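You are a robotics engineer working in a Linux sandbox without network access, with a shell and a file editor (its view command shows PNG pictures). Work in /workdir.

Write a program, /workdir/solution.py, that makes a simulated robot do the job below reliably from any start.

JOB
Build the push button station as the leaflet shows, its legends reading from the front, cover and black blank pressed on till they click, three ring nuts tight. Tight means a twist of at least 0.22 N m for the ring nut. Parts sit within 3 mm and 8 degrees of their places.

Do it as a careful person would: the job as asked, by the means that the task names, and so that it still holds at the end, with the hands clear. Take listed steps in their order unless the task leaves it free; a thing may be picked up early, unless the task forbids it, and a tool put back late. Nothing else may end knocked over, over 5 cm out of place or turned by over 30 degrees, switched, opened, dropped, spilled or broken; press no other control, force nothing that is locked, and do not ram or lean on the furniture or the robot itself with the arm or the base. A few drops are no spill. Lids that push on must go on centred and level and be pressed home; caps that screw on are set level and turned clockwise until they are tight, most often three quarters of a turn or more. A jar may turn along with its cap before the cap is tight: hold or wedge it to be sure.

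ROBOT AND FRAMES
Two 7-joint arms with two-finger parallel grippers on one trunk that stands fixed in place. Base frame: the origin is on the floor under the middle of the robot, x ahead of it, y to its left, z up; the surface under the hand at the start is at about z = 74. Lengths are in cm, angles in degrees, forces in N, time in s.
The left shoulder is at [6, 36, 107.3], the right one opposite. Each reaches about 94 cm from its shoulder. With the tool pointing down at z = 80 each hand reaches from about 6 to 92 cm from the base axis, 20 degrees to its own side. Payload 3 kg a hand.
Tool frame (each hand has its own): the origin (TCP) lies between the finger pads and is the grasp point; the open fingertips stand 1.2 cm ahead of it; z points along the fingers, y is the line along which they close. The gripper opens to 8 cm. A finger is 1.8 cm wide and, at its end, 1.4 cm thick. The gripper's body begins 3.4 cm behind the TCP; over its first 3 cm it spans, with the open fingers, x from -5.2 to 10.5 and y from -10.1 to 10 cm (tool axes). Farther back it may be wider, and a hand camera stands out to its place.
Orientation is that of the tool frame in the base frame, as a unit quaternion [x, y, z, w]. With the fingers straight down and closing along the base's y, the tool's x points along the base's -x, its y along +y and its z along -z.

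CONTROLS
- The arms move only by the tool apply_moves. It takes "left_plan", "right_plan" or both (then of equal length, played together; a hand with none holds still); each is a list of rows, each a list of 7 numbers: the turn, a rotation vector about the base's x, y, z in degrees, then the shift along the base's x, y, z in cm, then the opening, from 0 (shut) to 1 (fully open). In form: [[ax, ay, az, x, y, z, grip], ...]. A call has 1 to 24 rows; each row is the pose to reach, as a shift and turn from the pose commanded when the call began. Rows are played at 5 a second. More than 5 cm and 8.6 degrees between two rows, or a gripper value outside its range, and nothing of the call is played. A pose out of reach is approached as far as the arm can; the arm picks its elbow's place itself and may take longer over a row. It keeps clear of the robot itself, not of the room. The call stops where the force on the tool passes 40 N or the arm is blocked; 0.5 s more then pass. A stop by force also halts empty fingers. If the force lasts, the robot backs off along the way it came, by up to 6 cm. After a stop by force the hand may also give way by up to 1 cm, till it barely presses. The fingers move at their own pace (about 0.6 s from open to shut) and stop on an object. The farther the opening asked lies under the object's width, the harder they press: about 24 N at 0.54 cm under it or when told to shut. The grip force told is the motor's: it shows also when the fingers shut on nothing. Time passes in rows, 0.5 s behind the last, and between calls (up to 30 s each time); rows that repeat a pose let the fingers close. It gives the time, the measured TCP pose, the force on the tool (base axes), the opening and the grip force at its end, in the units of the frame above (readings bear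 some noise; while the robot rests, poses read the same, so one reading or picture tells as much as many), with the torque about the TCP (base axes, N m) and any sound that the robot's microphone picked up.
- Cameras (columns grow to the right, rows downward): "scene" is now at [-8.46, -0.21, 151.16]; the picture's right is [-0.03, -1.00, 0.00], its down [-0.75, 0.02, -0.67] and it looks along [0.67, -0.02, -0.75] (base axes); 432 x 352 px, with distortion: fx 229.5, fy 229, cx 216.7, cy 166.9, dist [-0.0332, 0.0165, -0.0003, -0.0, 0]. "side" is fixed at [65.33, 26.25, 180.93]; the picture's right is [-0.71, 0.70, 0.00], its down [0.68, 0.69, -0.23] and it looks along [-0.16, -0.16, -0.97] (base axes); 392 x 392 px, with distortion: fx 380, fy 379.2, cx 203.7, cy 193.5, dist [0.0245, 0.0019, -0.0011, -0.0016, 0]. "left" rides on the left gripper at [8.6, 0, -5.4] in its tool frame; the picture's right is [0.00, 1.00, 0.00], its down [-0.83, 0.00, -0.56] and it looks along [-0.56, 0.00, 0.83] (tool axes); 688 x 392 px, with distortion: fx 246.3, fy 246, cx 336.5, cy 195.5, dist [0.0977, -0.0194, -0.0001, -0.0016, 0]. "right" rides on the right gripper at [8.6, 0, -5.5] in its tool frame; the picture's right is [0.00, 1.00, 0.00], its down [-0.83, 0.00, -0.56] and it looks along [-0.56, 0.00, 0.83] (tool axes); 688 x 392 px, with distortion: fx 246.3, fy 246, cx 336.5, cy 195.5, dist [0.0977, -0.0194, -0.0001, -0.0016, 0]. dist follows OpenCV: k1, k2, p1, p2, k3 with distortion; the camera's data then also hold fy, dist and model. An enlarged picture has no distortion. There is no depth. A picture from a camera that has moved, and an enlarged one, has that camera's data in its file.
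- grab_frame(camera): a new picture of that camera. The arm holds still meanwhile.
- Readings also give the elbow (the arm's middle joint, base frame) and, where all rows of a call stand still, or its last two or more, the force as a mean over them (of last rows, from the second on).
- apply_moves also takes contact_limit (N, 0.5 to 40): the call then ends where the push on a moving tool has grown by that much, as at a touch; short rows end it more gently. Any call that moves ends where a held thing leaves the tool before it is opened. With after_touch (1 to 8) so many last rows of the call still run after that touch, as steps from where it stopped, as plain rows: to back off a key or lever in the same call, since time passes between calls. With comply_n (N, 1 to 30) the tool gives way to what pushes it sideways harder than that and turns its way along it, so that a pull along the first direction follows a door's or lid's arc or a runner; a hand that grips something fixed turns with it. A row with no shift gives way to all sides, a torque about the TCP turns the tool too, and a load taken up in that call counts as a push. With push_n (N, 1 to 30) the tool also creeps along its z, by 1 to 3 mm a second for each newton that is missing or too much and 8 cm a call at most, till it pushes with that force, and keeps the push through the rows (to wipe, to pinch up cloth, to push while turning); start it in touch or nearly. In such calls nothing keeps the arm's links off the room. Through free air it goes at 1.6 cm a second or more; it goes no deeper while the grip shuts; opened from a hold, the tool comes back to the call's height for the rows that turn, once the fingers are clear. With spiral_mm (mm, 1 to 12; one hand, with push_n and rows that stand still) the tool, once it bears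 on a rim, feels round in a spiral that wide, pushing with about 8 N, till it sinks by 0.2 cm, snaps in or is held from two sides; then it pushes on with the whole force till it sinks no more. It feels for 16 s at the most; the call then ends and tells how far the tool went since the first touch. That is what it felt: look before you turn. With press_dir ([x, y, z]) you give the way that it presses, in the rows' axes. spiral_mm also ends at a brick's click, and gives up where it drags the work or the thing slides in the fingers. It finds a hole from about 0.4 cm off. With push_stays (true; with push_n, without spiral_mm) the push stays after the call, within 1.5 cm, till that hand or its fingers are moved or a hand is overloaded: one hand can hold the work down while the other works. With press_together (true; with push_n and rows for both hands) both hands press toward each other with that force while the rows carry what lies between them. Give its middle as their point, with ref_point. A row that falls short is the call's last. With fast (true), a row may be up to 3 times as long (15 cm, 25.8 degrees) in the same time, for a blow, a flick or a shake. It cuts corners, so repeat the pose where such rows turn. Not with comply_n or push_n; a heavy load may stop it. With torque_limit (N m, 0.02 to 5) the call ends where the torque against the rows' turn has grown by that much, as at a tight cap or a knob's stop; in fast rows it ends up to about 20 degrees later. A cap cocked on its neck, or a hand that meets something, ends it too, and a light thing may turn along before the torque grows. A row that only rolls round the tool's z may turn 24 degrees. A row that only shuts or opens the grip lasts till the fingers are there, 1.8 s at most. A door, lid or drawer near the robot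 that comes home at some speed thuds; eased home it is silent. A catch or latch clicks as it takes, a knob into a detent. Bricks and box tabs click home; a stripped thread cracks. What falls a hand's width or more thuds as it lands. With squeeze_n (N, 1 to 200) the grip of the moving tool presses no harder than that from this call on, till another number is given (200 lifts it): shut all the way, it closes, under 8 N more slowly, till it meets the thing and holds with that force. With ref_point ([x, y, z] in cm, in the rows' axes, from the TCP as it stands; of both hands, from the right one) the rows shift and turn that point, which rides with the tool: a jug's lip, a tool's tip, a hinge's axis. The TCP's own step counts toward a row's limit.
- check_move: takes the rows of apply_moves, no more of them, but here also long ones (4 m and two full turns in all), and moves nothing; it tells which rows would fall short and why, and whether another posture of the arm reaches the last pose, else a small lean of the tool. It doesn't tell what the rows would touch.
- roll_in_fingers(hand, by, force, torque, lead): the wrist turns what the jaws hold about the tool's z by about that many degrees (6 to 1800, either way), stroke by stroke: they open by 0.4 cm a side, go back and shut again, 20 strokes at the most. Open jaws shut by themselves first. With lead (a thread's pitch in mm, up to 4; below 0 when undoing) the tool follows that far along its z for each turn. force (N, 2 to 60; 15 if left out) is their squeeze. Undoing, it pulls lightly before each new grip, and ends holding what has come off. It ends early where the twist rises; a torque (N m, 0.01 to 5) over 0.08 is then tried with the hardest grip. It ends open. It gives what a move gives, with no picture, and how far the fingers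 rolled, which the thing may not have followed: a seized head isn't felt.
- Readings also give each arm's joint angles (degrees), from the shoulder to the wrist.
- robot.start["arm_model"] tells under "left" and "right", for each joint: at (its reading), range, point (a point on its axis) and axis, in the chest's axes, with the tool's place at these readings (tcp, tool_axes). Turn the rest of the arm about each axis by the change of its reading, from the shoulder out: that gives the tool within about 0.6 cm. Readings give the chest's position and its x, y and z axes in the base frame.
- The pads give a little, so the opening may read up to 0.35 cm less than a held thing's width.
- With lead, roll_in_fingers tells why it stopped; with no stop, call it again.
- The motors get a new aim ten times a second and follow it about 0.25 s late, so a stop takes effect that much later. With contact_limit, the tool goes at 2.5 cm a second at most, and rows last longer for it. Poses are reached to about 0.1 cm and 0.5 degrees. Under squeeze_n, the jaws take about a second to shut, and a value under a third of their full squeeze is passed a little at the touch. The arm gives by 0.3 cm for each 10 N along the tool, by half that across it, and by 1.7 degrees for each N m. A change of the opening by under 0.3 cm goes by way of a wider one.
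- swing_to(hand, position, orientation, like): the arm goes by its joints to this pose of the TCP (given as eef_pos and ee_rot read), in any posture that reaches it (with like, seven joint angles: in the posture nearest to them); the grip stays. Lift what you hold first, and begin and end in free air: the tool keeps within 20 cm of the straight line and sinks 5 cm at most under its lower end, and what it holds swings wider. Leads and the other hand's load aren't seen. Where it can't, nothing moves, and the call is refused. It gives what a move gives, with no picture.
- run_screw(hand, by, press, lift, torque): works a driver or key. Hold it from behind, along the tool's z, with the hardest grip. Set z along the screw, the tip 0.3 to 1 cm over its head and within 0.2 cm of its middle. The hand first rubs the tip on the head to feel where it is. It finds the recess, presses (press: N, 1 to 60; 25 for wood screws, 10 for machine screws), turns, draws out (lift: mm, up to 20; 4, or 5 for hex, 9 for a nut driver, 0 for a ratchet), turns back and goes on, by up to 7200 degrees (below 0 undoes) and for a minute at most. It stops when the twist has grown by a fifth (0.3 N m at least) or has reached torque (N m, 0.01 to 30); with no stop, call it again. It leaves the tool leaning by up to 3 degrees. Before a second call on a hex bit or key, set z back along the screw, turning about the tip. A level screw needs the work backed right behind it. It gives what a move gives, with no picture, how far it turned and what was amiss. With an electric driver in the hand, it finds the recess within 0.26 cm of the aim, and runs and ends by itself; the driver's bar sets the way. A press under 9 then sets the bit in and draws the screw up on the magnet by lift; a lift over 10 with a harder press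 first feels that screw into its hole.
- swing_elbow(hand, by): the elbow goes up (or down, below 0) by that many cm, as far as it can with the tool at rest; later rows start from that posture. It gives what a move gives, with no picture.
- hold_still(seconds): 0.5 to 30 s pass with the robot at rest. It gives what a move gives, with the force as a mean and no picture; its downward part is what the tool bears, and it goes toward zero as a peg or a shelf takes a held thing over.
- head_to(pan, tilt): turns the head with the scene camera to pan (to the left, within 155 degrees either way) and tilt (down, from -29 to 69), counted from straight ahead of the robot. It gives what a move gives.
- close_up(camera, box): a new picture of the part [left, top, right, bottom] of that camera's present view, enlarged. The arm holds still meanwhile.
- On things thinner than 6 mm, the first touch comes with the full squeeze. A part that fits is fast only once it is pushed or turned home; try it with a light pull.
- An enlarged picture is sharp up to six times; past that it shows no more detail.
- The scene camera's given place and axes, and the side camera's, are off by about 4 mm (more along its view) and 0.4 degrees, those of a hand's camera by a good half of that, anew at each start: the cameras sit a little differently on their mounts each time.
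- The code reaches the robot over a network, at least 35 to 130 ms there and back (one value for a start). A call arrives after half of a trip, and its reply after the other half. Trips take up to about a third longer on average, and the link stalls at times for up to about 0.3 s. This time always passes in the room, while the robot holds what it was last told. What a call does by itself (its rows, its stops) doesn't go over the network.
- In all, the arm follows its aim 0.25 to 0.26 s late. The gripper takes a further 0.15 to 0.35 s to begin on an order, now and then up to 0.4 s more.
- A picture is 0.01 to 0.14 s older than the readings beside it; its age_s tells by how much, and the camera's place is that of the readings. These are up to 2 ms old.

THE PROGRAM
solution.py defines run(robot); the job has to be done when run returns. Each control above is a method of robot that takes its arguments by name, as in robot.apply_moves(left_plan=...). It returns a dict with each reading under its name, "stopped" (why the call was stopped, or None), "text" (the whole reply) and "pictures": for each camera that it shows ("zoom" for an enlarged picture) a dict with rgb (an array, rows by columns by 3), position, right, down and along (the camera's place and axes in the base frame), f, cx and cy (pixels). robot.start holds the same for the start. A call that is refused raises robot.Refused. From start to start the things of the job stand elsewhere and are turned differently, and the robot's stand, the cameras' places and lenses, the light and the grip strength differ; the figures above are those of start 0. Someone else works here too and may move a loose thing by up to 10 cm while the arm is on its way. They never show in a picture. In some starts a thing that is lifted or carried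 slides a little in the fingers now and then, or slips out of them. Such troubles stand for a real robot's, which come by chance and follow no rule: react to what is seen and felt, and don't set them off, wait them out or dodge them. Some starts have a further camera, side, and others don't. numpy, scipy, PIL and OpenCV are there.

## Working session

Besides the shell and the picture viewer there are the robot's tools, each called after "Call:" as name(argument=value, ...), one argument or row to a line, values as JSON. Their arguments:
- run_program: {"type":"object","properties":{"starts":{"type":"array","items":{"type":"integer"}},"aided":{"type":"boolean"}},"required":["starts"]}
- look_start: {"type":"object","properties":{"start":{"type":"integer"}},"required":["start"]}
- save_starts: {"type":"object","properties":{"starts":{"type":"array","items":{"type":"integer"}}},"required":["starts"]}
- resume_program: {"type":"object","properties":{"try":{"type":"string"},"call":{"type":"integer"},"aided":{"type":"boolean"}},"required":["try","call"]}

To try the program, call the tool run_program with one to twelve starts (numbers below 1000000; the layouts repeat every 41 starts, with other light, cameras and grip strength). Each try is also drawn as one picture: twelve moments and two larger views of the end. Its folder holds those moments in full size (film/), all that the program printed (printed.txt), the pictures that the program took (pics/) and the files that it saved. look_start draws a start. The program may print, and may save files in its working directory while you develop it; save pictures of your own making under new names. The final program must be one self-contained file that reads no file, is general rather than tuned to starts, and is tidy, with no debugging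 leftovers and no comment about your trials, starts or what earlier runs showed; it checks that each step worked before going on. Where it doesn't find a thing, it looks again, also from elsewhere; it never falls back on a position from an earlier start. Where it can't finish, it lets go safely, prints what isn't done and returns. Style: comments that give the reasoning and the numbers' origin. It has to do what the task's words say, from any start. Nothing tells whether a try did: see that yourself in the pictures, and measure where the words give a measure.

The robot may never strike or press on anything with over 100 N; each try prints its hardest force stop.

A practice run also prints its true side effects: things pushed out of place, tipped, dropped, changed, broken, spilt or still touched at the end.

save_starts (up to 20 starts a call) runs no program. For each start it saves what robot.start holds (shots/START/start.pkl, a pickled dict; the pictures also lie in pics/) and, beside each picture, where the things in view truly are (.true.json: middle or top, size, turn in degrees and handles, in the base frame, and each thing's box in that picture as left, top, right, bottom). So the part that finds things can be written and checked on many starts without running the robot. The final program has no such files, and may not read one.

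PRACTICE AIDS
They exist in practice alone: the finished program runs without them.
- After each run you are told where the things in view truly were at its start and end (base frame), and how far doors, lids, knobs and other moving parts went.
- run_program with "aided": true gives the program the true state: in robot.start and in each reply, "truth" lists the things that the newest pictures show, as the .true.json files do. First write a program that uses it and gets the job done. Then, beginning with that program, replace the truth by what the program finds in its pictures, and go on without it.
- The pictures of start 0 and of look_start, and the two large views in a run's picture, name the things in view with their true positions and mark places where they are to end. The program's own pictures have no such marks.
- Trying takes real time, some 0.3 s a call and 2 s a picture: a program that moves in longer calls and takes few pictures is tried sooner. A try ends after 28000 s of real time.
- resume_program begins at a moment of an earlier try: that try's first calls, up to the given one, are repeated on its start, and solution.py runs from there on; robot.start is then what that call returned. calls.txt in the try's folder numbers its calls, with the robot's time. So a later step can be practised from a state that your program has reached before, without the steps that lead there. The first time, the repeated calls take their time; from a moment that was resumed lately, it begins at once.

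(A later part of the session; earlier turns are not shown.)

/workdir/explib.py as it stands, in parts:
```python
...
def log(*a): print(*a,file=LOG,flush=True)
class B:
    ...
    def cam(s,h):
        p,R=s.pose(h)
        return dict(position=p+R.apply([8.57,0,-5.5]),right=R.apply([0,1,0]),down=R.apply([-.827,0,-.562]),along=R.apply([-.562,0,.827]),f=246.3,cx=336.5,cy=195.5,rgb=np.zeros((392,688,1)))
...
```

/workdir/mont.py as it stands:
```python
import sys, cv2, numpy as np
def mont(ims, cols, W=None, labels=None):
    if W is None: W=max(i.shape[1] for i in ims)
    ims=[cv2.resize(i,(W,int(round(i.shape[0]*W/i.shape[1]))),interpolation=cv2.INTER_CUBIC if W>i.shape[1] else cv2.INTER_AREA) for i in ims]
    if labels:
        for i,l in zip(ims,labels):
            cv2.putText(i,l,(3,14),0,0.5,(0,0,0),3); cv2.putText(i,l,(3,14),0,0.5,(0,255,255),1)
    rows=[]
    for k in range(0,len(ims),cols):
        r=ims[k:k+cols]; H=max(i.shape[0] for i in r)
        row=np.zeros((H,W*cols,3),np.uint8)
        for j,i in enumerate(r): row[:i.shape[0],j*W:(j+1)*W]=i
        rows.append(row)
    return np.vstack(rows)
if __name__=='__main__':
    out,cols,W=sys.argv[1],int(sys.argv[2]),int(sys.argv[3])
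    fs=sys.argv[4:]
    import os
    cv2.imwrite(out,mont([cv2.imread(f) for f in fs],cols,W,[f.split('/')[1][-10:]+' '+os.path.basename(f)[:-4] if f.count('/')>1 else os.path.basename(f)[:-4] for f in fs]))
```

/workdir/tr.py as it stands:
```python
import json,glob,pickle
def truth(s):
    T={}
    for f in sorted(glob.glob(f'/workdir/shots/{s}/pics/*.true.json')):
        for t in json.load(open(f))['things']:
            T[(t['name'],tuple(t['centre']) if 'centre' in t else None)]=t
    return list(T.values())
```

```bash
cd /workdir; python3 - <<'E'
import pickle,json,numpy as np
from tr import truth
L=pickle.load(open('runs/012_start0/log.pkl','rb'))
for i in (1,8):
    print({k:v for k,v in L[i][1].items() if k!='rgb'})
print({k:v for k,v in L[8][2].items() if k not in('truth','text')})
for s in range(20):
    T={t['name']:t for t in truth(s)}; b=np.array(T['station box']['centre'])+[0,-1,0]
    print(s,b[:2],[(k[:7],(np.array(T[k]['centre'])-b)[:2].round(0).tolist(),T[k].get('yaw')) for k in T if 'leaf' in k or 'shirt' in k or k.split()[0] not in('white','green','red','station','ring','black')], set(t['foot_top_z'][0] for t in T.values() if 'board' in t['name']))
E
```

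```text
{'position': array([ -8.81,  -0.4 , 150.66]), 'right': array([-0.0526, -0.9986,  0.    ]), 'down': array([-0.7859,  0.0414, -0.617 ]), 'along': array([ 0.6161, -0.0325, -0.787 ]), 'f': 724.8, 'cx': 471.9, 'cy': 173.4, 'age_s': 0.122}
{'position': array([64.44, 17.39, 97.42]), 'right': array([ 2.2e-03,  1.0e+00, -6.0e-04]), 'down': array([ 0.826 , -0.0016,  0.5636]), 'along': array([ 0.5636, -0.0018, -0.826 ]), 'f': 517.2, 'cx': 341.1, 'cy': 288.2, 'age_s': 0.128}
{'stopped': None, 't': 23.8, 'left_eef_pos': [73.01, 17.32, 91.77], 'left_ee_rot': [0.002, 1.0, 0.0, 0.0], 'left_wrist_force': [-0.7, -1.2, 0.2], 'left_ft_torque': [0.02, -0.06, 0.01], 'left_gripper_width': 8.03, 'left_finger_force': 0.0, 'left_joint angles': [7.4, 35.4, 9.9, 91.1, -7.0, 54.1, 19.4], 'left_elbow': [30.78, 31.27, 128.32], 'right_eef_pos': [34.96, -65.05, 104.97], 'right_ee_rot': [0.0, 1.0, 0.0, 0.0], 'right_wrist_force': [0.3, -0.4, 0.0], 'right_ft_torque': [0.04, -0.01, 0.01], 'right_gripper_width': 7.98, 'right_finger_force': 0.0, 'right_joint angles': [-13.4, -26.1, -30.1, 145.1, -14.9, 58.7, -33.0], 'right_elbow': [-2.13, -38.37, 138.87], "left joints allow a turn about the tool's z of": [250.0, -110.0], 'chest position': [-0.0, -0.02, 107.29], 'chest axes': [[1.0, 0.0, 0.0001], [0.0, 1.0, 0.0003], [-0.0001, -0.0003, 1.0]], 'head pan, tilt': [-3.0, 51.9]}
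0 [53. -3.] [('leaflet', [39.0, 4.0], -107.0), ('blue wo', [14.0, -50.0], None)] {74.0}
1 [48. -3.] [] {74.0}
2 [48. -8.] [('leaflet', [37.0, -3.0], -84.0), ('blue wo', [14.0, -50.0], None)] {74.0}
3 [53. -3.] [] {74.0}
4 [53.  2.] [('leaflet', [35.0, 1.0], -75.0)] {74.0}
5 [53.  2.] [] {74.0}
6 [ 43. -13.] [('leaflet', [39.0, -1.0], -102.0)] {74.0}
7 [ 48. -18.] [('leaflet', [30.0, 12.0], -92.0)] {74.0}
8 [53. -8.] [] {74.0}
9 [ 43. -18.] [('leaflet', [31.0, -13.0], -93.0), ('blue wo', [14.0, -50.0], None)] {74.0}
10 [53. -8.] [('leaflet', [33.0, 0.0], -91.0)] {74.0}
11 [48. -8.] [('leaflet', [29.0, 11.0], -87.0)] {74.0}
12 [43.  2.] [('leaflet', [33.0, 11.0], -95.0), ('blue wo', [14.0, -50.0], None)] {74.0}
13 [53.  2.] [('leaflet', [30.0, -4.0], -92.0)] {74.0}
14 [48. -8.] [('leaflet', [39.0, -12.0], -73.0), ('blue wo', [14.0, -50.0], None)] {74.0}
15 [43. -3.] [('leaflet', [40.0, 12.0], -81.0)] {74.0}
16 [ 43. -18.] [('leaflet', [34.0, 0.0], -89.0)] {74.0}
17 [43. -3.] [('leaflet', [35.0, 5.0], -99.0), ('blue wo', [14.0, -50.0], None)] {74.0}
18 [ 58. -18.] [('blue wo', [14.0, -50.0], None)] {74.0}
19 [43. -8.] [('leaflet', [38.0, -9.0], -98.0), ('blue wo', [14.0, -50.0], None)] {74.0}
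```

```bash
mkdir -p /workdir/src; cd /workdir/src; cat > a_head.py <<'E'
"""Builds the push button station: operators, cover, legend plates, ring nuts, blank.

Every part is described as a few prisms. The same description serves to find
the part by its colours, to measure its pose by its edges (on the bench and in
the fingers) and to keep the hand clear of it. Lengths are in cm, angles in
degrees, forces in N; a pose is a 4 x 4 matrix.
"""
import cv2
import numpy as np
from scipy import ndimage
from scipy.spatial.transform import Rotation

E
cat > b_geom.py <<'E'

# ---------------------------------------------------------------- poses

def pose(place=(0, 0, 0), turn=(0, 0, 0)):
    """Pose from a place and a rotation vector; both may be stacks."""
    place, turn = np.asarray(place, float), np.asarray(turn, float)
    T = np.tile(np.eye(4), np.broadcast_shapes(place.shape, turn.shape)[:-1] + (1, 1))
    T[..., :3, :3] = Rotation.from_rotvec(turn, degrees=True).as_matrix()
    T[..., :3, 3] = place
    return T


def spin(angle):
    return pose(turn=np.multiply.outer(angle, (0, 0, 1)))


def at(T, place):
    """The same orientation at another place."""
    T = T.copy()
    T[..., :3, 3] = place
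    return T


def raised(T, by):
    return pose((0, 0, by)) @ T


def nudged(T, x):
    """T shifted by x[:3] and turned about its own origin by x[3:6], in the outer axes."""
    x = np.asarray(x, float)
    return at(pose(turn=x[..., 3:6]) @ T, T[..., :3, 3] + x[..., :3])


def apply(T, points):
    points = np.asarray(points, float)
    shift = T[..., :3, 3] if T.ndim == 2 else T[..., None, :3, 3]
    return points @ np.swapaxes(T[..., :3, :3], -1, -2) + shift


def turn_between(A, B):
    return Rotation.from_matrix(B[:3, :3] @ A[:3, :3].T).as_rotvec(degrees=True)


def gap(A, B):
    """Distance and angle between two poses."""
    return norm(A[:3, 3] - B[:3, 3]), norm(turn_between(A, B))


def tilt(T):
    """Angle between a part's z and the vertical."""
    return np.degrees(np.arccos(np.clip(T[..., 2, 2], -1, 1)))


def heading(T):
    return np.degrees(np.arctan2(T[1, 0], T[0, 0]))


def unit(v):
    return v / np.maximum(norm(v, axis=-1, keepdims=True), 1e-9)


norm, inv = np.linalg.norm, np.linalg.inv
DOWN = pose(turn=(0, 180, 0))       # fingers down, closing along y, camera on the robot's side


# ---------------------------------------------------------------- shapes

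def polygon(across, sides=32):
    """Regular outline, `across` wide over its flats; 32 sides stand for a circle."""
    angle = (np.arange(sides) + 0.5) * 2 * np.pi / sides
    return np.c_[np.cos(angle), np.sin(angle)] * across / 2 / np.cos(np.pi / sides)


def rectangle(deep, wide, radius=0.0):
    corners = np.array([(1, 1), (-1, 1), (-1, -1), (1, -1)]) * (deep / 2 - radius, wide / 2 - radius)
    if not radius:
        return corners
    angle = np.radians(90 * np.arange(4)[:, None] + np.linspace(0, 90, 4))
    return (corners[:, None] + radius * np.stack([np.cos(angle), np.sin(angle)], -1)).reshape(-1, 2)


class Prism:
    """A convex outline (anticlockwise) drawn up from z0 to z1, less the prisms in `cuts`."""

    def __init__(self, outline, z0, z1, paint=None, cuts=(), rims=(True, True)):
        self.outline, self.z0, self.z1 = outline, z0, z1
        self.paint, self.cuts, self.rims = paint, cuts, rims
        self.sides = np.roll(outline, -1, 0) - outline
        self.outward = np.c_[unit(self.sides)[:, ::-1] * (1, -1), np.zeros(len(outline))]
        self.normals = np.r_[self.outward, [(0, 0, 1), (0, 0, -1)]]
        self.offsets = np.r_[(self.outward[:, :2] * outline).sum(1), z1, -z0]

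    def distance(self, points):
        """Signed distance, a little too short off the corners."""
        d = (points @ self.normals.T - self.offsets).max(-1)
        for cut in self.cuts:
            d = np.maximum(d, -cut.distance(points) + 1e-3)
        return d

    def span(self, origins, rays):
        rate = rays @ self.normals.T + 1e-12
        t = (self.offsets - origins @ self.normals.T) / rate
        return np.where(rate < 0, t, 0).max(1), np.where(rate > 0, t, 1e9).min(1)

    def blocks(self, origins, rays):
        enter, leave = self.span(origins, rays)
        blocked = (leave - enter > 0.02) & (leave > 0.06)
        for cut in self.cuts:
            first, last = cut.span(origins, rays)
            blocked &= ~((first < enter + 0.03) & (last > leave - 0.03))
        return blocked

    def around(self, step):
        """Points along the outline, and the side that each lies on."""
        counts = np.maximum(1, np.round(norm(self.sides, axis=1) / step)).astype(int)
        side = np.repeat(np.arange(len(counts)), counts)
        share = np.concatenate([(np.arange(n) + 0.5) / n for n in counts])
        return self.outline[side] + share[:, None] * self.sides[side], side, counts

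    def edges(self, step):
        """Rows of point, direction and, for a smooth side, the normals that meet there."""
        rows = []
        xy, side, _ = self.around(step)
        for z, seen in zip((self.z0, self.z1), self.rims):
            if seen:
                rows.append(np.c_[xy, np.full(len(xy), z), unit(self.sides)[side], np.zeros((len(xy), 7))])
        before = np.roll(self.outward, 1, 0)
        smooth = ((before * self.outward).sum(1) > 0.8)[:, None]
        for z in np.arange(self.z0 + step / 2, self.z1 - step / 4, step) if all(self.rims) else ():
            rows.append(np.c_[self.outline, np.tile((z, 0, 0, 1), (len(before), 1)),
                              before * smooth, self.outward * smooth])
        return np.concatenate([np.zeros((0, 12))] + rows + [cut.edges(step) for cut in self.cuts])

    def skin(self, step):
        """Rows of point, normal and area that cover the surface."""
        xy, side, counts = self.around(step)
        levels = max(1, round((self.z1 - self.z0) / step))
        height = (self.z1 - self.z0) / levels
        area = (norm(self.sides, axis=1) / counts)[side] * height
        every = max(1, int(step * height / area.mean()))
        rows = [np.c_[xy, np.full(len(xy), self.z0 + (k + 0.5) * height), self.outward[side], area * every][::every]
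                for k in range(levels)]
        low, size = self.outline.min(0), np.ptp(self.outline, axis=0)
        n = np.maximum(1, np.round(size / step * (1.5 if self.cuts else 1))).astype(int)
        grid = low + (np.indices(n).reshape(2, -1).T + 0.5) * size / n
        for z, up in ((self.z1, 1), (self.z0, -1)):
            face = np.c_[grid, np.tile((z, 0, 0, up, np.prod(size / n)), (len(grid), 1))]
            rows.append(face[self.distance(face[:, :3] - (0, 0, 0.01 * up)) < 0])
        return np.concatenate(rows)


class Shape:
    """A part made of prisms. Its origin is the middle of its foot, x points to the back."""

    def __init__(self, prisms, edge_step=0.25, skin_step=0.7):
        self.prisms = prisms
        self.edges = np.concatenate([p.edges(edge_step) for p in prisms])
        skins = [p.skin(skin_step) for p in prisms]
        self.skin = np.concatenate(skins)
        self.paint = np.repeat([p.paint for p in prisms], [len(s) for s in skins])
        self.corners = np.concatenate([np.c_[p.outline, np.full(len(p.outline), z)]
                                       for p in prisms for z in (p.z0, p.z1)])
        self.points = np.r_[self.skin[:, :3], self.corners[::max(1, len(self.corners) // 80)]]
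        self.middle = (self.corners.min(0) + self.corners.max(0)) / 2
        self.radius = norm(self.corners - self.middle, axis=1).max()

    def distance(self, points):
        return np.min([p.distance(points) for p in self.prisms], axis=0)

    def hides(self, points, rays):
        return np.any([p.blocks(points, rays) for p in self.prisms], axis=0)

E
cat > c_parts.py <<'E'

# ---------------------------------------------------------------- the kit
# Sizes were measured in close pictures of the parts and with the fingers.

TABLE, BOARD = 74.0, 74.9                       # heights of the table and of the kit board on it
COLOURS = ('white', 'green', 'red')             # the leaflet's order, from the gland end
HOLES = [(-0.4, y) for y in (9.75, 3.25, -3.25, -9.75)]     # in the box's frame; the last is the blank's
FLOOR, RIM, COVER_TOP = 0.6, 3.8, 4.9           # heights in the box's frame
D = dict(box_w=5.6, box_l=27.0, wall=0.25, sock_o=4.2, sock_i=3.7, sock_z=1.8, rim=3.8, hx=-0.4, pitch=6.5,
         body=3.55, body_z=2.0, band=3.3, band_z=3.2, flange=3.8, flange_z=3.5, barrel=3.0, barrel_z=5.6,
         bezel=2.96, bezel_z=5.95, cap=2.36, cap_z=6.8,
         cov_w=5.6, cov_l=27.0, cov_z=1.45, lip_z=0.4, hole=3.1, hole_z=1.15, cx=-0.4,
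         pl_d=5.1, pl_w=4.4, pl_z=0.3, pl_hole=3.05, pl_x=-0.6,
         nut=3.8, bore=3.0, nut_z=1.0, head=3.8, stem=3.0, stem_z=0.7, head_z=1.7)


def make(D):
    g = type('g', (), D)
    holes = [(g.hx, g.pitch * k) for k in (1.5, .5, -.5, -1.5)]
    S = {}
    S['box'] = Shape(
        [Prism(rectangle(g.box_w, g.box_l), 0, g.rim, 'blue', [Prism(rectangle(g.box_w - 2 * g.wall, g.box_l - 2 * g.wall), FLOOR, g.rim)]),
         Prism(rectangle(2.2, 1.9) + (0, 14.45), 0.9, 3.1, 'gold', rims=(False, False))]
        + [Prism(rectangle(g.sock_o, g.sock_o) + h, FLOOR, g.sock_z, 'black', [Prism(rectangle(g.sock_i, g.sock_i) + h, FLOOR, g.sock_z)])
           for h in holes[:3]], 0.4, 1.2)
    S['cover'] = Shape(
        [Prism(rectangle(g.cov_w, g.cov_l), g.lip_z, g.cov_z, 'white',
               [Prism(polygon(g.hole) + (g.cx, h[1]), g.lip_z, g.cov_z, rims=(False, True)) for h in holes])], 0.4, 1.0)
    for c in COLOURS:
        S[c + ' operator'] = Shape([
            Prism(rectangle(g.body, g.body), 0, g.body_z, 'black'),
            Prism(rectangle(g.band, g.band, 0.3), g.body_z, g.band_z, c),
            Prism(rectangle(g.flange, g.flange, 0.3), g.band_z, g.flange_z, 'metal'),
            Prism(polygon(g.barrel), g.flange_z, g.barrel_z, 'metal'),
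            Prism(polygon(g.bezel), g.barrel_z, g.bezel_z, 'metal'),
            Prism(polygon(g.cap), g.bezel_z, g.cap_z, c)], 0.2)
        S[c + ' plate'] = Shape([Prism(rectangle(g.pl_d, g.pl_w, 0.3), 0, g.pl_z, c, [Prism(polygon(g.pl_hole) + (g.pl_x, 0), 0, g.pl_z)])], 0.2, 0.5)
    S['nut'] = Shape([Prism(polygon(g.nut, 8), 0, g.nut_z, 'metal', [Prism(polygon(g.bore), 0, g.nut_z)])], 0.15, 0.4)
    S['blank'] = Shape([Prism(polygon(g.stem), 0, g.stem_z, 'black'), Prism(polygon(g.head), g.stem_z, g.head_z, 'black')], 0.2)
    return S


SHAPES = make(D)


def fingers(opening):
    """The two fingers in the tool frame: 1.8 wide, 1.4 thick at the end, stouter behind it."""
    return Shape([Prism(rectangle(wide, thick) + (0, side * (opening / 2 + inset + thick / 2)), z0, z1)
                  for side in (1, -1)
                  for wide, thick, inset, z0, z1 in ((1.8, 1.4, 0, -0.9, 1.2), (2.0, 2.2, 0.2, -3.4, -0.9))], 2, 2)

E
cat > d_vision.py <<'E'

# ---------------------------------------------------------------- pictures

class View:
    """An enlarged (hence undistorted) picture and the pose of the camera that took it."""

    def __init__(self, picture, correction=np.eye(4)):
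        self.rgb, self.f = np.asarray(picture['rgb']), picture['f']
        self.centre = np.array([picture['cx'], picture['cy']])
        self.given = camera_pose(picture)
        self.camera = self.given @ correction
        # The root evens out the contrast of edges in shadow and in light.
        self.tone = cv2.GaussianBlur(np.sqrt(self.rgb.astype(np.float32)), (0, 0), 0.8)
        self.blockers = []          # (shape, pose) of what may stand in the way
        self._paints = None

    def pixels(self, local):
        return self.centre + self.f * local[..., :2] / np.maximum(local[..., 2:], 1e-3)

    def project(self, points):
        return self.pixels(apply(inv(self.camera), points))

    def inside(self, uv, margin=0):
        return ((uv >= margin) & (uv <= np.array(self.rgb.shape[1::-1]) - 1 - margin)).all(-1)

    def on_level(self, uv, z):
        """Where the rays through these pixels meet the height z."""
        uv = np.asarray(uv, float)
        rays = np.concatenate([(uv - self.centre) / self.f, np.ones(uv.shape[:-1] + (1,))], -1) @ self.camera[:3, :3].T
        return self.camera[:3, 3] + rays * (z - self.camera[2, 3]) / np.minimum(rays[..., 2:], -1e-3)

    def hidden(self, points):
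        rays = unit(self.camera[:3, 3] - points)
        hidden = np.zeros(len(points), bool)
        for shape, T in self.blockers:
            hidden |= shape.hides(apply(inv(T), points), rays @ T[:3, :3])
        return hidden

    @property
    def paints(self):
        if self._paints is None:
            self._paints = paint_maps(self.rgb)
        return self._paints


def camera_pose(picture):
    T = pose(picture['position'])
    T[:3, :3] = Rotation.from_matrix(np.c_[picture['right'], picture['down'], picture['along']]).as_matrix()
    return T


def sample(image, uv):
    uv = uv.astype(np.float32)
    return cv2.remap(image, uv[..., 0], uv[..., 1], cv2.INTER_LINEAR, borderMode=cv2.BORDER_REPLICATE)


def paint_maps(rgb):
    """For each paint, how much each pixel looks like it (0 to 1).

    Hue is log(R/G), log(B/G). Hue and brightness are counted from those of the
    kit board, found anew in each picture, so cast and exposure drop out.
    """
    logs = np.log(cv2.GaussianBlur(rgb.astype(np.float32), (0, 0), 0.7) + 6)
    hue, light = logs[..., ::2] - logs[..., 1:2], logs.mean(-1)
    wood = np.array([0.30, -0.14])
    usable = ((rgb.max(-1) < 248) & (light > 4))[::4, ::4]
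    hues, lights = hue[::4, ::4][usable], light[::4, ::4][usable]
    cast, level = np.array([-0.18, -0.135]), 5.0
    for reach in (0.14, 0.1, 0.06, 0.05):
        is_wood = norm(hues - cast - wood, axis=1) < norm(hues - cast, axis=1)
        own = hues - is_wood[:, None] * wood
        near = norm(own - cast, axis=1) < reach
        if near.sum() > 50:
            cast, level = np.median(own[near], axis=0), np.median((lights - 0.12 * is_wood)[near])
    (r, b), light = np.moveaxis(hue - cast, -1, 0), light - level

    def above(x, limit, soft):
        return np.clip((x - limit) / soft + 0.5, 0, 1).astype(np.float32)

    def near(hue_r, hue_b, reach):
        return above(-np.hypot(r - hue_r, b - hue_b), -reach, 0.06)

    grey, black = near(0.17, 0.09, 0.125), above(-light, 0.75, 0.3)
    maps = {'board': near(0, 0, 0.075) * (1 - black), 'wood': near(0.32, -0.16, 0.12) * (1 - black),
            'red': above(r, 0.55, 0.2) * above(b, -0.2, 0.15), 'green': above(-r - b, 0.27, 0.15),
            'gold': above(-b, 0.36, 0.15) * above(r, 0.1, 0.1),
            'blue': above(b - r, 0.09, 0.08) * above(b, 0.04, 0.06) * above(-light, 0.0, 0.3),
            'white': grey * above(light, -0.3, 0.4), 'black': black * near(0.16, 0.06, 0.24),
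            'metal': near(0.13, 0.06, 0.105) * above(light, -1.2, 0.4)}
    maps['ground'] = np.maximum(maps['board'], maps['wood'])
    return maps


# ---------------------------------------------------------------- measuring by edges

def visible_edges(shape, T, view):
    """The edge points of the shape at T that the view can show, and their directions."""
    eye = apply(inv(T), view.camera[:3, 3])
    rays = unit(eye - shape.edges[:, :3])
    # A smooth side shows an edge only where it turns away from the eye.
    rows = shape.edges[(rays * shape.edges[:, 6:9]).sum(1) * (rays * shape.edges[:, 9:]).sum(1) <= 0]
    rows = rows[view.inside(view.project(apply(T, rows[:, :3])), 4)]
    rows = rows[~shape.hides(rows[:, :3], unit(eye - rows[:, :3]))]
    return rows[~view.hidden(apply(T, rows[:, :3])), :6]


def edge_peaks(view, uv, across, reach):
    """Edges met on a line across each point: their offsets (px) and strengths (0 to 1)."""
    steps = np.arange(-reach - 2, reach + 3)
    line = uv[:, None] + steps[:, None] * across[:, None]
    along = across[:, None, ::-1] * (1, -1)
    profile = sum(sample(view.tone, line + k * along) for k in (-2, 0, 2)) / 3
    slope = norm(profile[:, 2:] - profile[:, :-2], axis=-1) * view.inside(line[:, 1:-1], 2)
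    left, mid, right = slope[:, :-2], slope[:, 1:-1], slope[:, 2:]
    offsets = steps[2:-2] + np.clip((right - left) / np.maximum(2 * (2 * mid - left - right), 1e-6), -0.5, 0.5)
    return offsets, ((mid > left) & (mid >= right)) * mid ** 2 / (mid ** 2 + 0.6 ** 2)


def align(shape, views, places, spread, rounds=((150, 1.0), (30, 0.3), (1, 0.1))):
    """Lays the shape's edges on those in the views; gives the best x and the share of edges met.

    places(x, view) gives the poses of the shape and of the camera; x is 0 with
    standard deviations `spread` beforehand. An edge easily settles on its
    neighbour, so each round descends from many starts and keeps the best.
    """
    rng = np.random.default_rng(0)
    spread = np.asarray(spread, float)
    free = np.eye(len(spread)) * spread
    best, quality = np.zeros(len(spread)), 0.0      # in units of the spread

    def seen(u, view, points):
        T, camera = places(u * spread, view)
        return view.pixels(apply(inv(camera) @ T, points))

    for starts, scatter in rounds:
        lines = []
        for view in views:
            rows = visible_edges(shape, places(best * spread, view)[0], view)
            rows = rows[rng.permutation(len(rows))[:500]]
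            uv = seen(best, view, rows[:, :3])
            across = unit(seen(best, view, rows[:, :3] + 0.01 * rows[:, 3:]) - uv)[:, ::-1] * (1, -1)
            rates = np.stack([((seen(best + 0.01 * e, view, rows[:, :3]) - uv) * across).sum(1) * 100
                              for e in np.eye(len(free))], 1)
            if len(rows):
                lines.append((view, uv, across, rates))
        if sum(len(line[1]) for line in lines) < 25:
            return best * spread, 0.0
        J = np.concatenate([line[3] for line in lines])
        reach = int(np.clip(2.5 * scatter * np.median(norm(J, axis=1)) + 4, 6, 70))
        offsets, strengths = map(np.concatenate, zip(*[edge_peaks(*line[:3], reach) for line in lines]))
        row = np.arange(len(J))
        squares = (J[:, :, None] * J[:, None]).reshape(len(J), -1)
        trust = 150 * len(lines) / len(J)           # neighbouring points don't err independently
        step = rng.normal(size=(starts, len(free))) * scatter
        step[0] = 0
        for width in np.geomspace(max(reach / 7, 1.5), 1.0, 4):
            # For each offset, the edge that pulls hardest on a point there.
            pull, target = np.zeros_like(strengths), np.zeros_like(offsets)
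            for k in range(-int(2.5 * width), int(2.5 * width) + 1):
                this = np.roll(strengths, k, 1) * np.exp(-k * k / 2 / width ** 2)
                target, pull = np.where(this > pull, np.roll(offsets, k, 1), target), np.maximum(this, pull)
            for _ in range(4):
                moved = step @ J.T
                column = np.clip(np.round(moved).astype(int) + reach, 0, 2 * reach)
                aim = target[row, column]
                weight = strengths[row, np.clip(np.round(aim).astype(int) + reach, 0, 2 * reach)]
                weight = weight * (pull[row, column] > 0) * np.exp(-(aim - moved) ** 2 / 2 / width ** 2)
                merit = trust * weight.sum(1) - 0.5 * ((best + step) ** 2).sum(1)
                H = (weight @ squares).reshape(starts, len(free), -1) * trust / width ** 2 + np.eye(len(free))
                step = np.linalg.solve(H, ((weight * aim) @ J * trust / width ** 2 - best)[..., None])[..., 0]
        winner = merit.argmax()
        best, quality = best + step[winner], weight[winner].mean()
    return best * spread, quality


def measure(shape, T, views, spread, axes=np.eye(4)):
    """The shape's pose near T, free by `spread` (3 shifts, 3 turns) in the given axes."""
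    start = inv(axes) @ T @ pose(shape.middle)

    def moved(x):
        return axes @ nudged(start, x) @ pose(-shape.middle)

    x, quality = align(shape, views, lambda x, view: (moved(x), view.camera), spread)
    return moved(x), quality

E
cat > ../dev.py <<'E'
import sys,pickle,cv2,numpy as np,time
sys.path.insert(0,'/workdir')
from mont import mont
import glob
src=''.join(open(f).read() for f in sorted(glob.glob('/workdir/src/[a-y]_*.py')))
exec(compile(src,'sol','exec'),globals())
np.set_printoptions(precision=3,suppress=True,linewidth=170)
def draw(view,items,scale=1):
    im=cv2.resize(view.rgb[...,::-1].copy(),None,fx=scale,fy=scale,interpolation=cv2.INTER_CUBIC)
    for sh,T in items:
        for u in (view.project(apply(T,visible_edges(sh,T,view)[:,:3]))+.5)*scale-.5:
            cv2.circle(im,(int(round(u[0]*16)),int(round(u[1]*16))),12,(255,0,255),-1,cv2.LINE_AA,4)
    return im
def load(r): return pickle.load(open(f'/workdir/runs/{r}/log.pkl','rb'))
def tool_of(rd,h):
    T=pose(rd[h+'_eef_pos']); T[:3,:3]=Rotation.from_quat(rd[h+'_ee_rot']).as_matrix(); return T
def calib(views,box0):
    x,q=align(SHAPES['box'],views,lambda x,v:(nudged(box0,[x[0],x[1],x[2],0,0,x[3]]),v.given@pose(x[4:7],x[7:])),[.3,.3,.1,.5,.25,.25,.25,.3,.3,.3])
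    return nudged(box0,[x[0],x[1],x[2],0,0,x[3]]),pose(x[4:7],x[7:]),x,q
E
cd ..; cat > tmp/t1.py <<'E'
from dev import *
ims=[]
for s in (0,5,16,18):
    L=load(f'012_start{s}'); T={t['name']:t for t in L[0][3]}
    box0=pose(np.r_[np.array(T['station box']['centre'][:2])-[0,1],BOARD])
    cal=[View(l[1]) for l in L if l[0]=='cal']
    for vs in (cal[:4],cal[4:]):
        t=time.time(); B,C,x,q=calib(vs,box0); print(s,x,round(q,2),round(time.time()-t,1))
        for v in vs: v.camera=v.given@C
        if s==0 and not ims: ims=[draw(v,[(SHAPES['box'],B)],1.4) for v in vs]
cv2.imwrite('tmp/m.png',mont(ims,2))
E
PYTHONPATH=. python3 tmp/t1.py
```

```text
Traceback (most recent call last):
  File "/workdir/tmp/t1.py", line 1, in <module>
    from dev import *
  File "/workdir/dev.py", line 1, in <module>
    import sys,pickle,cv2,numpy as np,time
ModuleNotFoundError: No module named 'cv2'
```

```bash
cd /workdir; echo $PYTHONPATH; cat > py <<'E'
#!/bin/bash
cd /workdir; OMP_NUM_THREADS=1 OPENBLAS_NUM_THREADS=1 PYTHONPATH=$PYTHONPATH:/workdir timeout ${TMO:-560} python3 "$@"
E
chmod +x py; ./py tmp/t1.py
```

```text
  File "/workdir/tmp/t1.py", line 5, in <module>
    box0=pose(np.r_[np.array(T['station box']['centre'][:2])-[0,1],BOARD])
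                             ~^^^^^^^^^^^^^^^
KeyError: 'station box'
```

```bash
cd /workdir; sed -i "s/T={t\['name'\]:t for t in L\[0\]\[3\]}/T={t['name']:t for l in L for t in l[3]}/" tmp/t1.py; ./py tmp/t1.py; ./py -c "
from dev import *
L=load('012_start0')
for l in L[:6]: print(l[0],[t['name'][:9] for t in l[3]])"
```

```text
0 [ 0.024  0.019  0.244 -0.079  0.008 -0.187 -0.288 -0.201  0.164 -0.124] 0.64 0.2
0 [-0.008 -0.013 -0.02   0.048  0.14   0.123 -0.351 -0.057 -0.113  0.193] 0.63 0.2
5 [-0.05   0.052  0.131 -0.219 -0.063 -0.032 -0.087 -0.017 -0.151  0.369] 0.71 0.2
5 [ 0.071  0.049 -0.07  -0.13  -0.147  0.071 -0.166  0.179 -0.097  0.188] 0.67 0.2
16 [ 0.056  0.     0.084  0.004  0.077  0.108 -0.069  0.025 -0.191  0.108] 0.69 0.2
16 [ 0.092  0.107 -0.074  0.015 -0.079 -0.169  0.207  0.323  0.129 -0.128] 0.72 0.2
18 [-0.033  0.066  0.192  0.24  -0.048  0.128  0.4    0.008  0.011 -0.133] 0.73 0.2
18 [ 0.07   0.07   0.012  0.151 -0.118  0.121  0.003 -0.077  0.123  0.163] 0.74 0.2
scene ['white but', 'white leg', 'green but', 'green leg', 'red butto', 'red legen', 'station c', 'ring nut', 'ring nut', 'ring nut', 'black hol', 'orange re', 'blue work', 'blue topp']
tile ['white but', 'white leg', 'green but', 'green leg', 'red butto', 'red legen', 'station c', 'ring nut', 'ring nut', 'ring nut', 'black hol', 'orange re', 'blue work', 'blue topp']
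tile ['white but', 'white leg', 'green but', 'green leg', 'red butto', 'red legen', 'station c', 'ring nut', 'ring nut', 'ring nut', 'black hol', 'orange re', 'blue work', 'blue topp']
tile ['white but', 'white leg', 'green but', 'green leg', 'red butto', 'red legen', 'station c', 'ring nut', 'ring nut', 'ring nut', 'black hol', 'orange re', 'blue work', 'blue topp']
cal ['white but', 'white leg', 'green but', 'green leg', 'red butto', 'red legen', 'station c', 'ring nut', 'ring nut', 'ring nut', 'black hol', 'station b', 'green kit', 'leaflet', 'orange re', 'blue work']
cal ['white but', 'white leg', 'green but', 'green leg', 'red butto', 'red legen', 'station c', 'ring nut', 'ring nut', 'ring nut', 'black hol', 'station b', 'green kit', 'leaflet', 'orange re', 'blue work']
```

View /workdir/tmp/m.png

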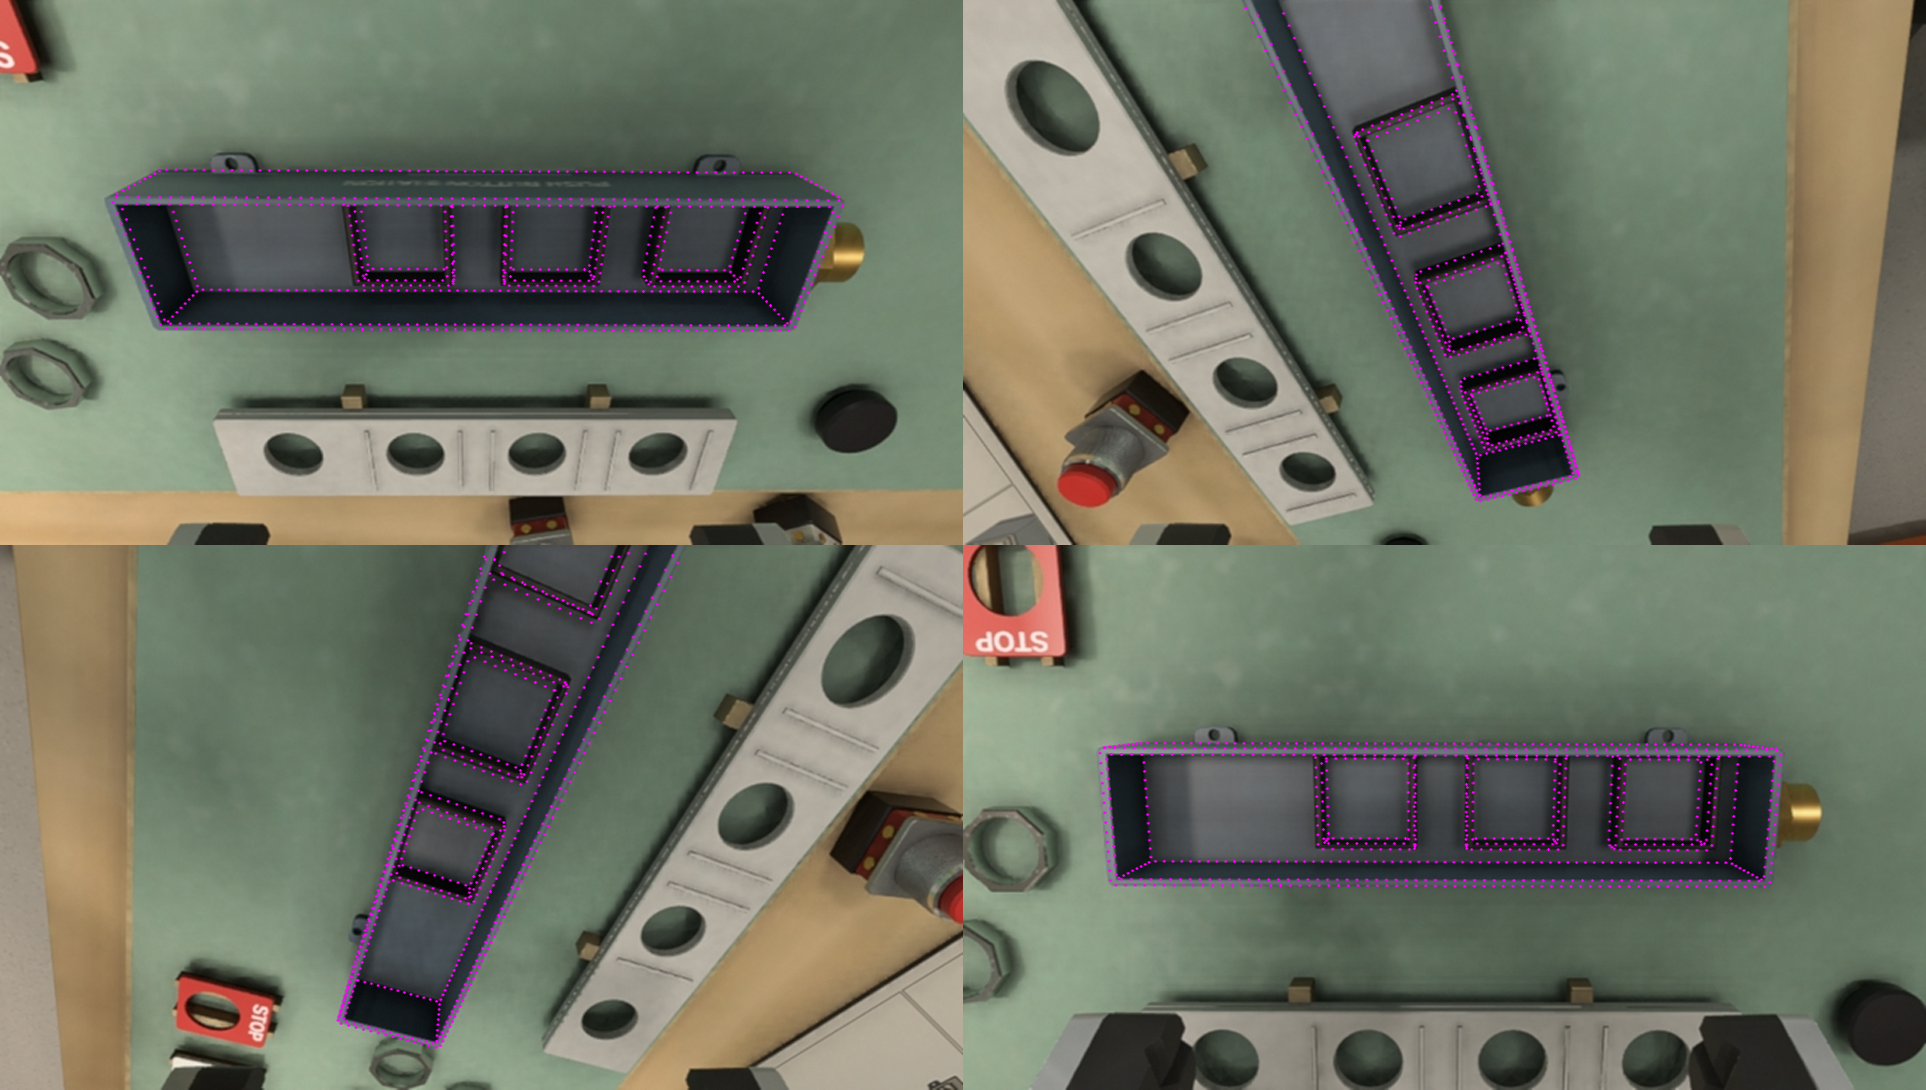

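```bash
cd /workdir; cat > tmp/t2.py <<'E'
from dev import *
ims=[]
for s in (0,18):
    L=load(f'012_start{s}'); T={t['name']:t for l in L for t in l[3]}
    box0=pose(np.r_[np.array(T['station box']['centre'][:2])-[0,1],BOARD])
    cal=[View(l[1]) for l in L if l[0]=='cal']
    for v in cal:
        B,q=measure(SHAPES['box'],box0,[v],[.3,.3,.3,.5,.5,.5])
        print(s,B[:3,3]-box0[:3,3],turn_between(box0,B),round(q,2))
        if s==0 and len(ims)<4: ims.append(draw(v,[(SHAPES['box'],B)],2))
cv2.imwrite('tmp/m.png',np.vstack([ims[0][180:500,100:1300],ims[2][:600,100:1300]]))
E
./py tmp/t2.py
```

```text
0 [ 0.217 -0.117  0.283] [-0.296 -0.064 -0.29 ] 0.69
0 [0.168 0.129 0.099] [ 0.088 -0.363 -0.285] 0.72
0 [ 0.065 -0.104  0.027] [-0.19  -0.357 -0.308] 0.72
0 [ 0.137 -0.027  0.079] [-0.119  0.097 -0.226] 0.66
0 [ 0.055 -0.081 -0.315] [ 0.198 -0.043  0.395] 0.62
0 [ 0.129 -0.061 -0.418] [ 0.046 -0.373  0.082] 0.69
0 [-0.092 -0.027 -0.353] [-0.049 -0.08   0.374] 0.73
0 [-0.091 -0.055 -0.435] [-0.454 -0.061  0.139] 0.65
18 [-0.354  0.17   0.451] [ 0.031 -0.078  0.118] 0.73
18 [-0.231 -0.345  0.606] [-0.164  0.391  0.046] 0.76
18 [-0.081  0.367  0.392] [-0.181 -0.208  0.121] 0.77
18 [-0.239  0.268  0.563] [0.124 0.191 0.148] 0.71
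18 [-0.08   0.116 -0.006] [-0.048 -0.031  0.279] 0.74
18 [-0.018 -0.08  -0.046] [ 0.129 -0.332  0.269] 0.75
18 [ 0.091  0.111 -0.134] [-0.064 -0.142  0.203] 0.77
18 [-0.102  0.117 -0.017] [0.171 0.302 0.321] 0.73
```

View /workdir/tmp/m.png

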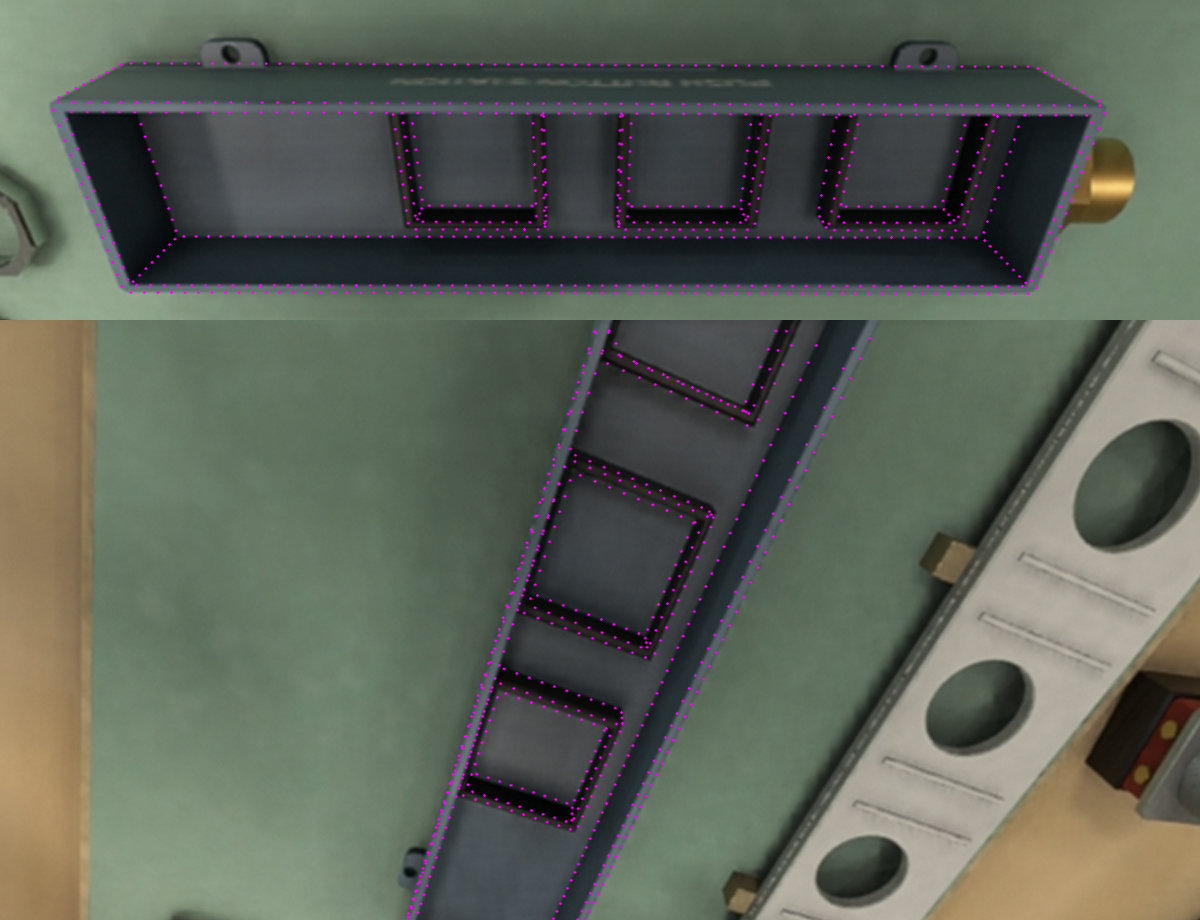

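```bash
cd /workdir; cat > tune.py <<'E'
from dev import *
import dev
def vis_idx(shape,T,view):
    eye=apply(inv(T),view.camera[:3,3]); E=shape.edges; rays=unit(eye-E[:,:3])
    i=np.nonzero((rays*E[:,6:9]).sum(1)*(rays*E[:,9:]).sum(1)<=0)[0]
    i=i[view.inside(view.project(apply(T,E[i,:3])),4)]
    i=i[~shape.hides(E[i,:3],rays[i])]
    return i[~view.hidden(apply(T,E[i,:3]))]
def bundle(D,keys,objs,mounts,obs,widths=(2.5,2,1.5,1.2,1,1),mspread=(.25,.25,.45,.3,.3,.3),dsp=0.1):
    """objs: id->[shape name,T,spread,T0]; mounts: id->x(6); obs: (obj id, mount id, view)"""
    D=dict(D); D0=dict(D)
    oi={k:len(keys)+6*i for i,k in enumerate(objs)}; n=len(keys)+6*len(objs)
    mi={k:n+6*i for i,k in enumerate(mounts)}; n+=6*len(mounts)
    for w in widths:
        S=make(D); Sd=[]
        for k in keys:
            for e in (1e-4,-1e-4):
                s=make({**D,k:D[k]+e})
                if all(s[m].edges.shape==S[m].edges.shape for m in S): break
            Sd.append((s,e))
        H=np.zeros((n,n)); g=np.zeros(n); qs=[]
        for o,m,v in obs:
            name,T=objs[o][:2]; x=mounts[m]; cam=lambda x:v.given@pose(x[:3],x[3:]); v.camera=cam(x)
            i=vis_idx(S[name],T,v); E=S[name].edges[i]
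            if len(i)<10: qs.append(0); continue
            f=lambda P,T=T,x=x: v.pixels(apply(inv(cam(x))@T,P))
            uv=f(E[:,:3]); ac=unit(f(E[:,:3]+.01*E[:,3:6])-uv)[:,::-1]*(1,-1)
            r=lambda u,e:((u-uv)*ac).sum(1)/e
            J=np.stack([r(f(s[name].edges[i,:3]),e) for s,e in Sd]+[r(f(E[:,:3],T=nudged(T,d*1e-3)),1e-3) for d in np.eye(6)]+[r(f(E[:,:3],x=x+d*1e-3),1e-3) for d in np.eye(6)],1)
            off,st=edge_peaks(v,uv,ac,8); W=st*np.exp(-off**2/2/w**2); k=W.argmax(1); a=np.arange(len(k)); W=W[a,k]; off=off[a,k]
            qs.append(W.mean()); W=W*150/len(W)/w**2
            c=np.r_[np.arange(len(keys)),oi[o]+np.arange(6),mi[m]+np.arange(6)]
            H[np.ix_(c,c)]+=J.T@(J*W[:,None]); g[c]+=J.T@(W*off)
        pr=np.zeros(n); cur=np.zeros(n); pr[:len(keys)]=dsp; cur[:len(keys)]=[D[k]-D0[k] for k in keys]
        for k,(nm,T,sp,T0) in objs.items(): pr[oi[k]:oi[k]+6]=sp; cur[oi[k]:oi[k]+6]=np.r_[T[:3,3]-T0[:3,3],turn_between(T0,T)]
        for k,x in mounts.items(): pr[mi[k]:mi[k]+6]=mspread; cur[mi[k]:mi[k]+6]=x
        H+=np.diag(pr**-2.); d=np.linalg.solve(H,g-cur/pr**2); sd=np.sqrt(np.diag(inv(H)))
        for j,k in enumerate(keys): D[k]+=d[j]
        for k in objs: objs[k][1]=nudged(objs[k][1],d[oi[k]:oi[k]+6])
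        for k in mounts: mounts[k]=mounts[k]+d[mi[k]:mi[k]+6]
    print('q',np.mean(qs).round(3),' '.join(f'{k}={D[k]:.3f}({sd[j]:.3f})' for j,k in enumerate(keys)))
    return D,qs
E
python3 - <<'E'
s=open('/workdir/src/c_parts.py').read()
s=s.replace("hx=-0.4, pitch=6.5,","hx=-0.4, pitch=6.5, hy=0, floor=0.6, cpitch=6.5, cy=0, c4=-9.75,")
s=s.replace("(g.hx, g.pitch * k)","(g.hx, g.hy + g.pitch * k)").replace("FLOOR, g.","g.floor, g.")
s=s.replace("(g.cx, h[1]), g.lip_z, g.cov_z, rims=(False, True)) for h in holes]","(g.cx, y), g.lip_z, g.cov_z, rims=(False, True)) for y in [g.cy + g.cpitch * k for k in (1.5, .5, -.5)] + [g.c4]]")
open('/workdir/src/c_parts.py','w').write(s)
s=open('/workdir/dev.py').read().replace("[.3,.3,.1,.5,.25,.25,.25,.3,.3,.3]","[.3,.3,.01,.5,.25,.25,.45,.3,.3,.3]")
open('/workdir/dev.py','w').write(s)
E
cat > tmp/t3.py <<'E'
from tune import *
objs={};mounts={};obs=[]
for s in (0,5,16,18):
    L=load(f'012_start{s}'); T={t['name']:t for l in L for t in l[3]}
    box0=pose(np.r_[np.array(T['station box']['centre'][:2])-[0,1],BOARD])
    cal=[View(l[1]) for l in L if l[0]=='cal']
    objs[s]=['box',box0,[.05,.05,.005,.01,.01,.2],box0]
    for h,vs in (('l',cal[:4]),('r',cal[4:])):
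        B,C,x,q=calib(vs,box0); mounts[s,h]=x[4:]; obs+=[(s,(s,h),v) for v in vs]
    if s in(0,16):
        c0=box0@pose((11.8,0,.8)); objs[s,'c']=['cover',c0,[.1,.1,.005,.1,.1,.3],c0]
        for h,vs in (('l',cal[:3]),('r',cal[4:7])): obs+=[((s,'c'),(s,h),v) for v in vs]
D2,qs=bundle(D,'box_w box_l wall rim floor sock_o sock_i sock_z hx hy pitch cov_w cov_l cov_z lip_z hole cx cy cpitch c4'.split(),objs,mounts,obs,(3,3,2.5,2,2,1.5,1.2,1,1))
print(np.round(qs,2))
for k,o in objs.items(): print(k,o[1][:3,3]-o[3][:3,3],turn_between(o[3],o[1]))
for k in mounts: print(k,mounts[k])
S=make(D2)
ims=[draw(v,[(S['box'],objs[0][1]),(S['cover'],objs[0,'c'][1])],2) for o,m,v in obs[:4]]
cv2.imwrite('tmp/m.png',np.vstack([ims[0][180:740,100:1300],ims[2][:600,100:1300]]))
E
./py tmp/t3.py
```

```text
q 0.729 box_w=5.569(0.009) box_l=26.857(0.036) wall=0.245(0.003) rim=3.891(0.016) floor=0.699(0.019) sock_o=4.281(0.008) sock_i=3.808(0.007) sock_z=1.835(0.019) hx=-0.417(0.004) hy=-0.014(0.006) pitch=6.544(0.009) cov_w=5.636(0.012) cov_l=27.066(0.043) cov_z=1.456(0.020) lip_z=0.524(0.023) hole=3.101(0.008) cx=-0.362(0.006) cy=-0.011(0.015) cpitch=6.559(0.011) c4=-9.848(0.020)
[0.56 0.76 0.61 0.46 0.58 0.66 0.72 0.63 0.47 0.92 0.73 0.85 0.82 0.9  0.74 0.63 0.7  0.71 0.67 0.63 0.64 0.66 0.71 0.75 0.72 0.67 0.72 0.74 0.73 0.64 0.93 0.93 0.81
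 0.91 0.92 0.91 0.75 0.74 0.77 0.71 0.78 0.71 0.73 0.76]
0 [ 0.021 -0.006  0.002] [-0.    -0.001 -0.062]
(0, 'c') [ 0.1   -0.021  0.   ] [ 0.07  -0.005 -0.027]
5 [ 0.01   0.023 -0.   ] [-0.    -0.    -0.055]
16 [ 0.058  0.037 -0.003] [-0.001 -0.002  0.154]
(16, 'c') [0.115 0.085 0.   ] [-0.029  0.001  0.135]
18 [0.018 0.061 0.001] [-0.    -0.001  0.217]
(0, 'l') [-0.011 -0.213 -0.071 -0.038  0.197 -0.07 ]
(0, 'r') [ 0.162  0.346 -0.378  0.244 -0.186  0.263]
(5, 'l') [-0.004 -0.04   0.043 -0.123 -0.256  0.191]
(5, 'r') [-0.159  0.108 -0.256  0.255 -0.047  0.125]
(16, 'l') [ 0.053  0.118 -0.047  0.07  -0.067 -0.087]
(16, 'r') [-0.067 -0.133  0.101  0.316  0.097 -0.212]
(18, 'l') [-0.042  0.145  0.577  0.071  0.019 -0.105]
(18, 'r') [-0.135  0.117 -0.034 -0.039  0.182  0.118]
```

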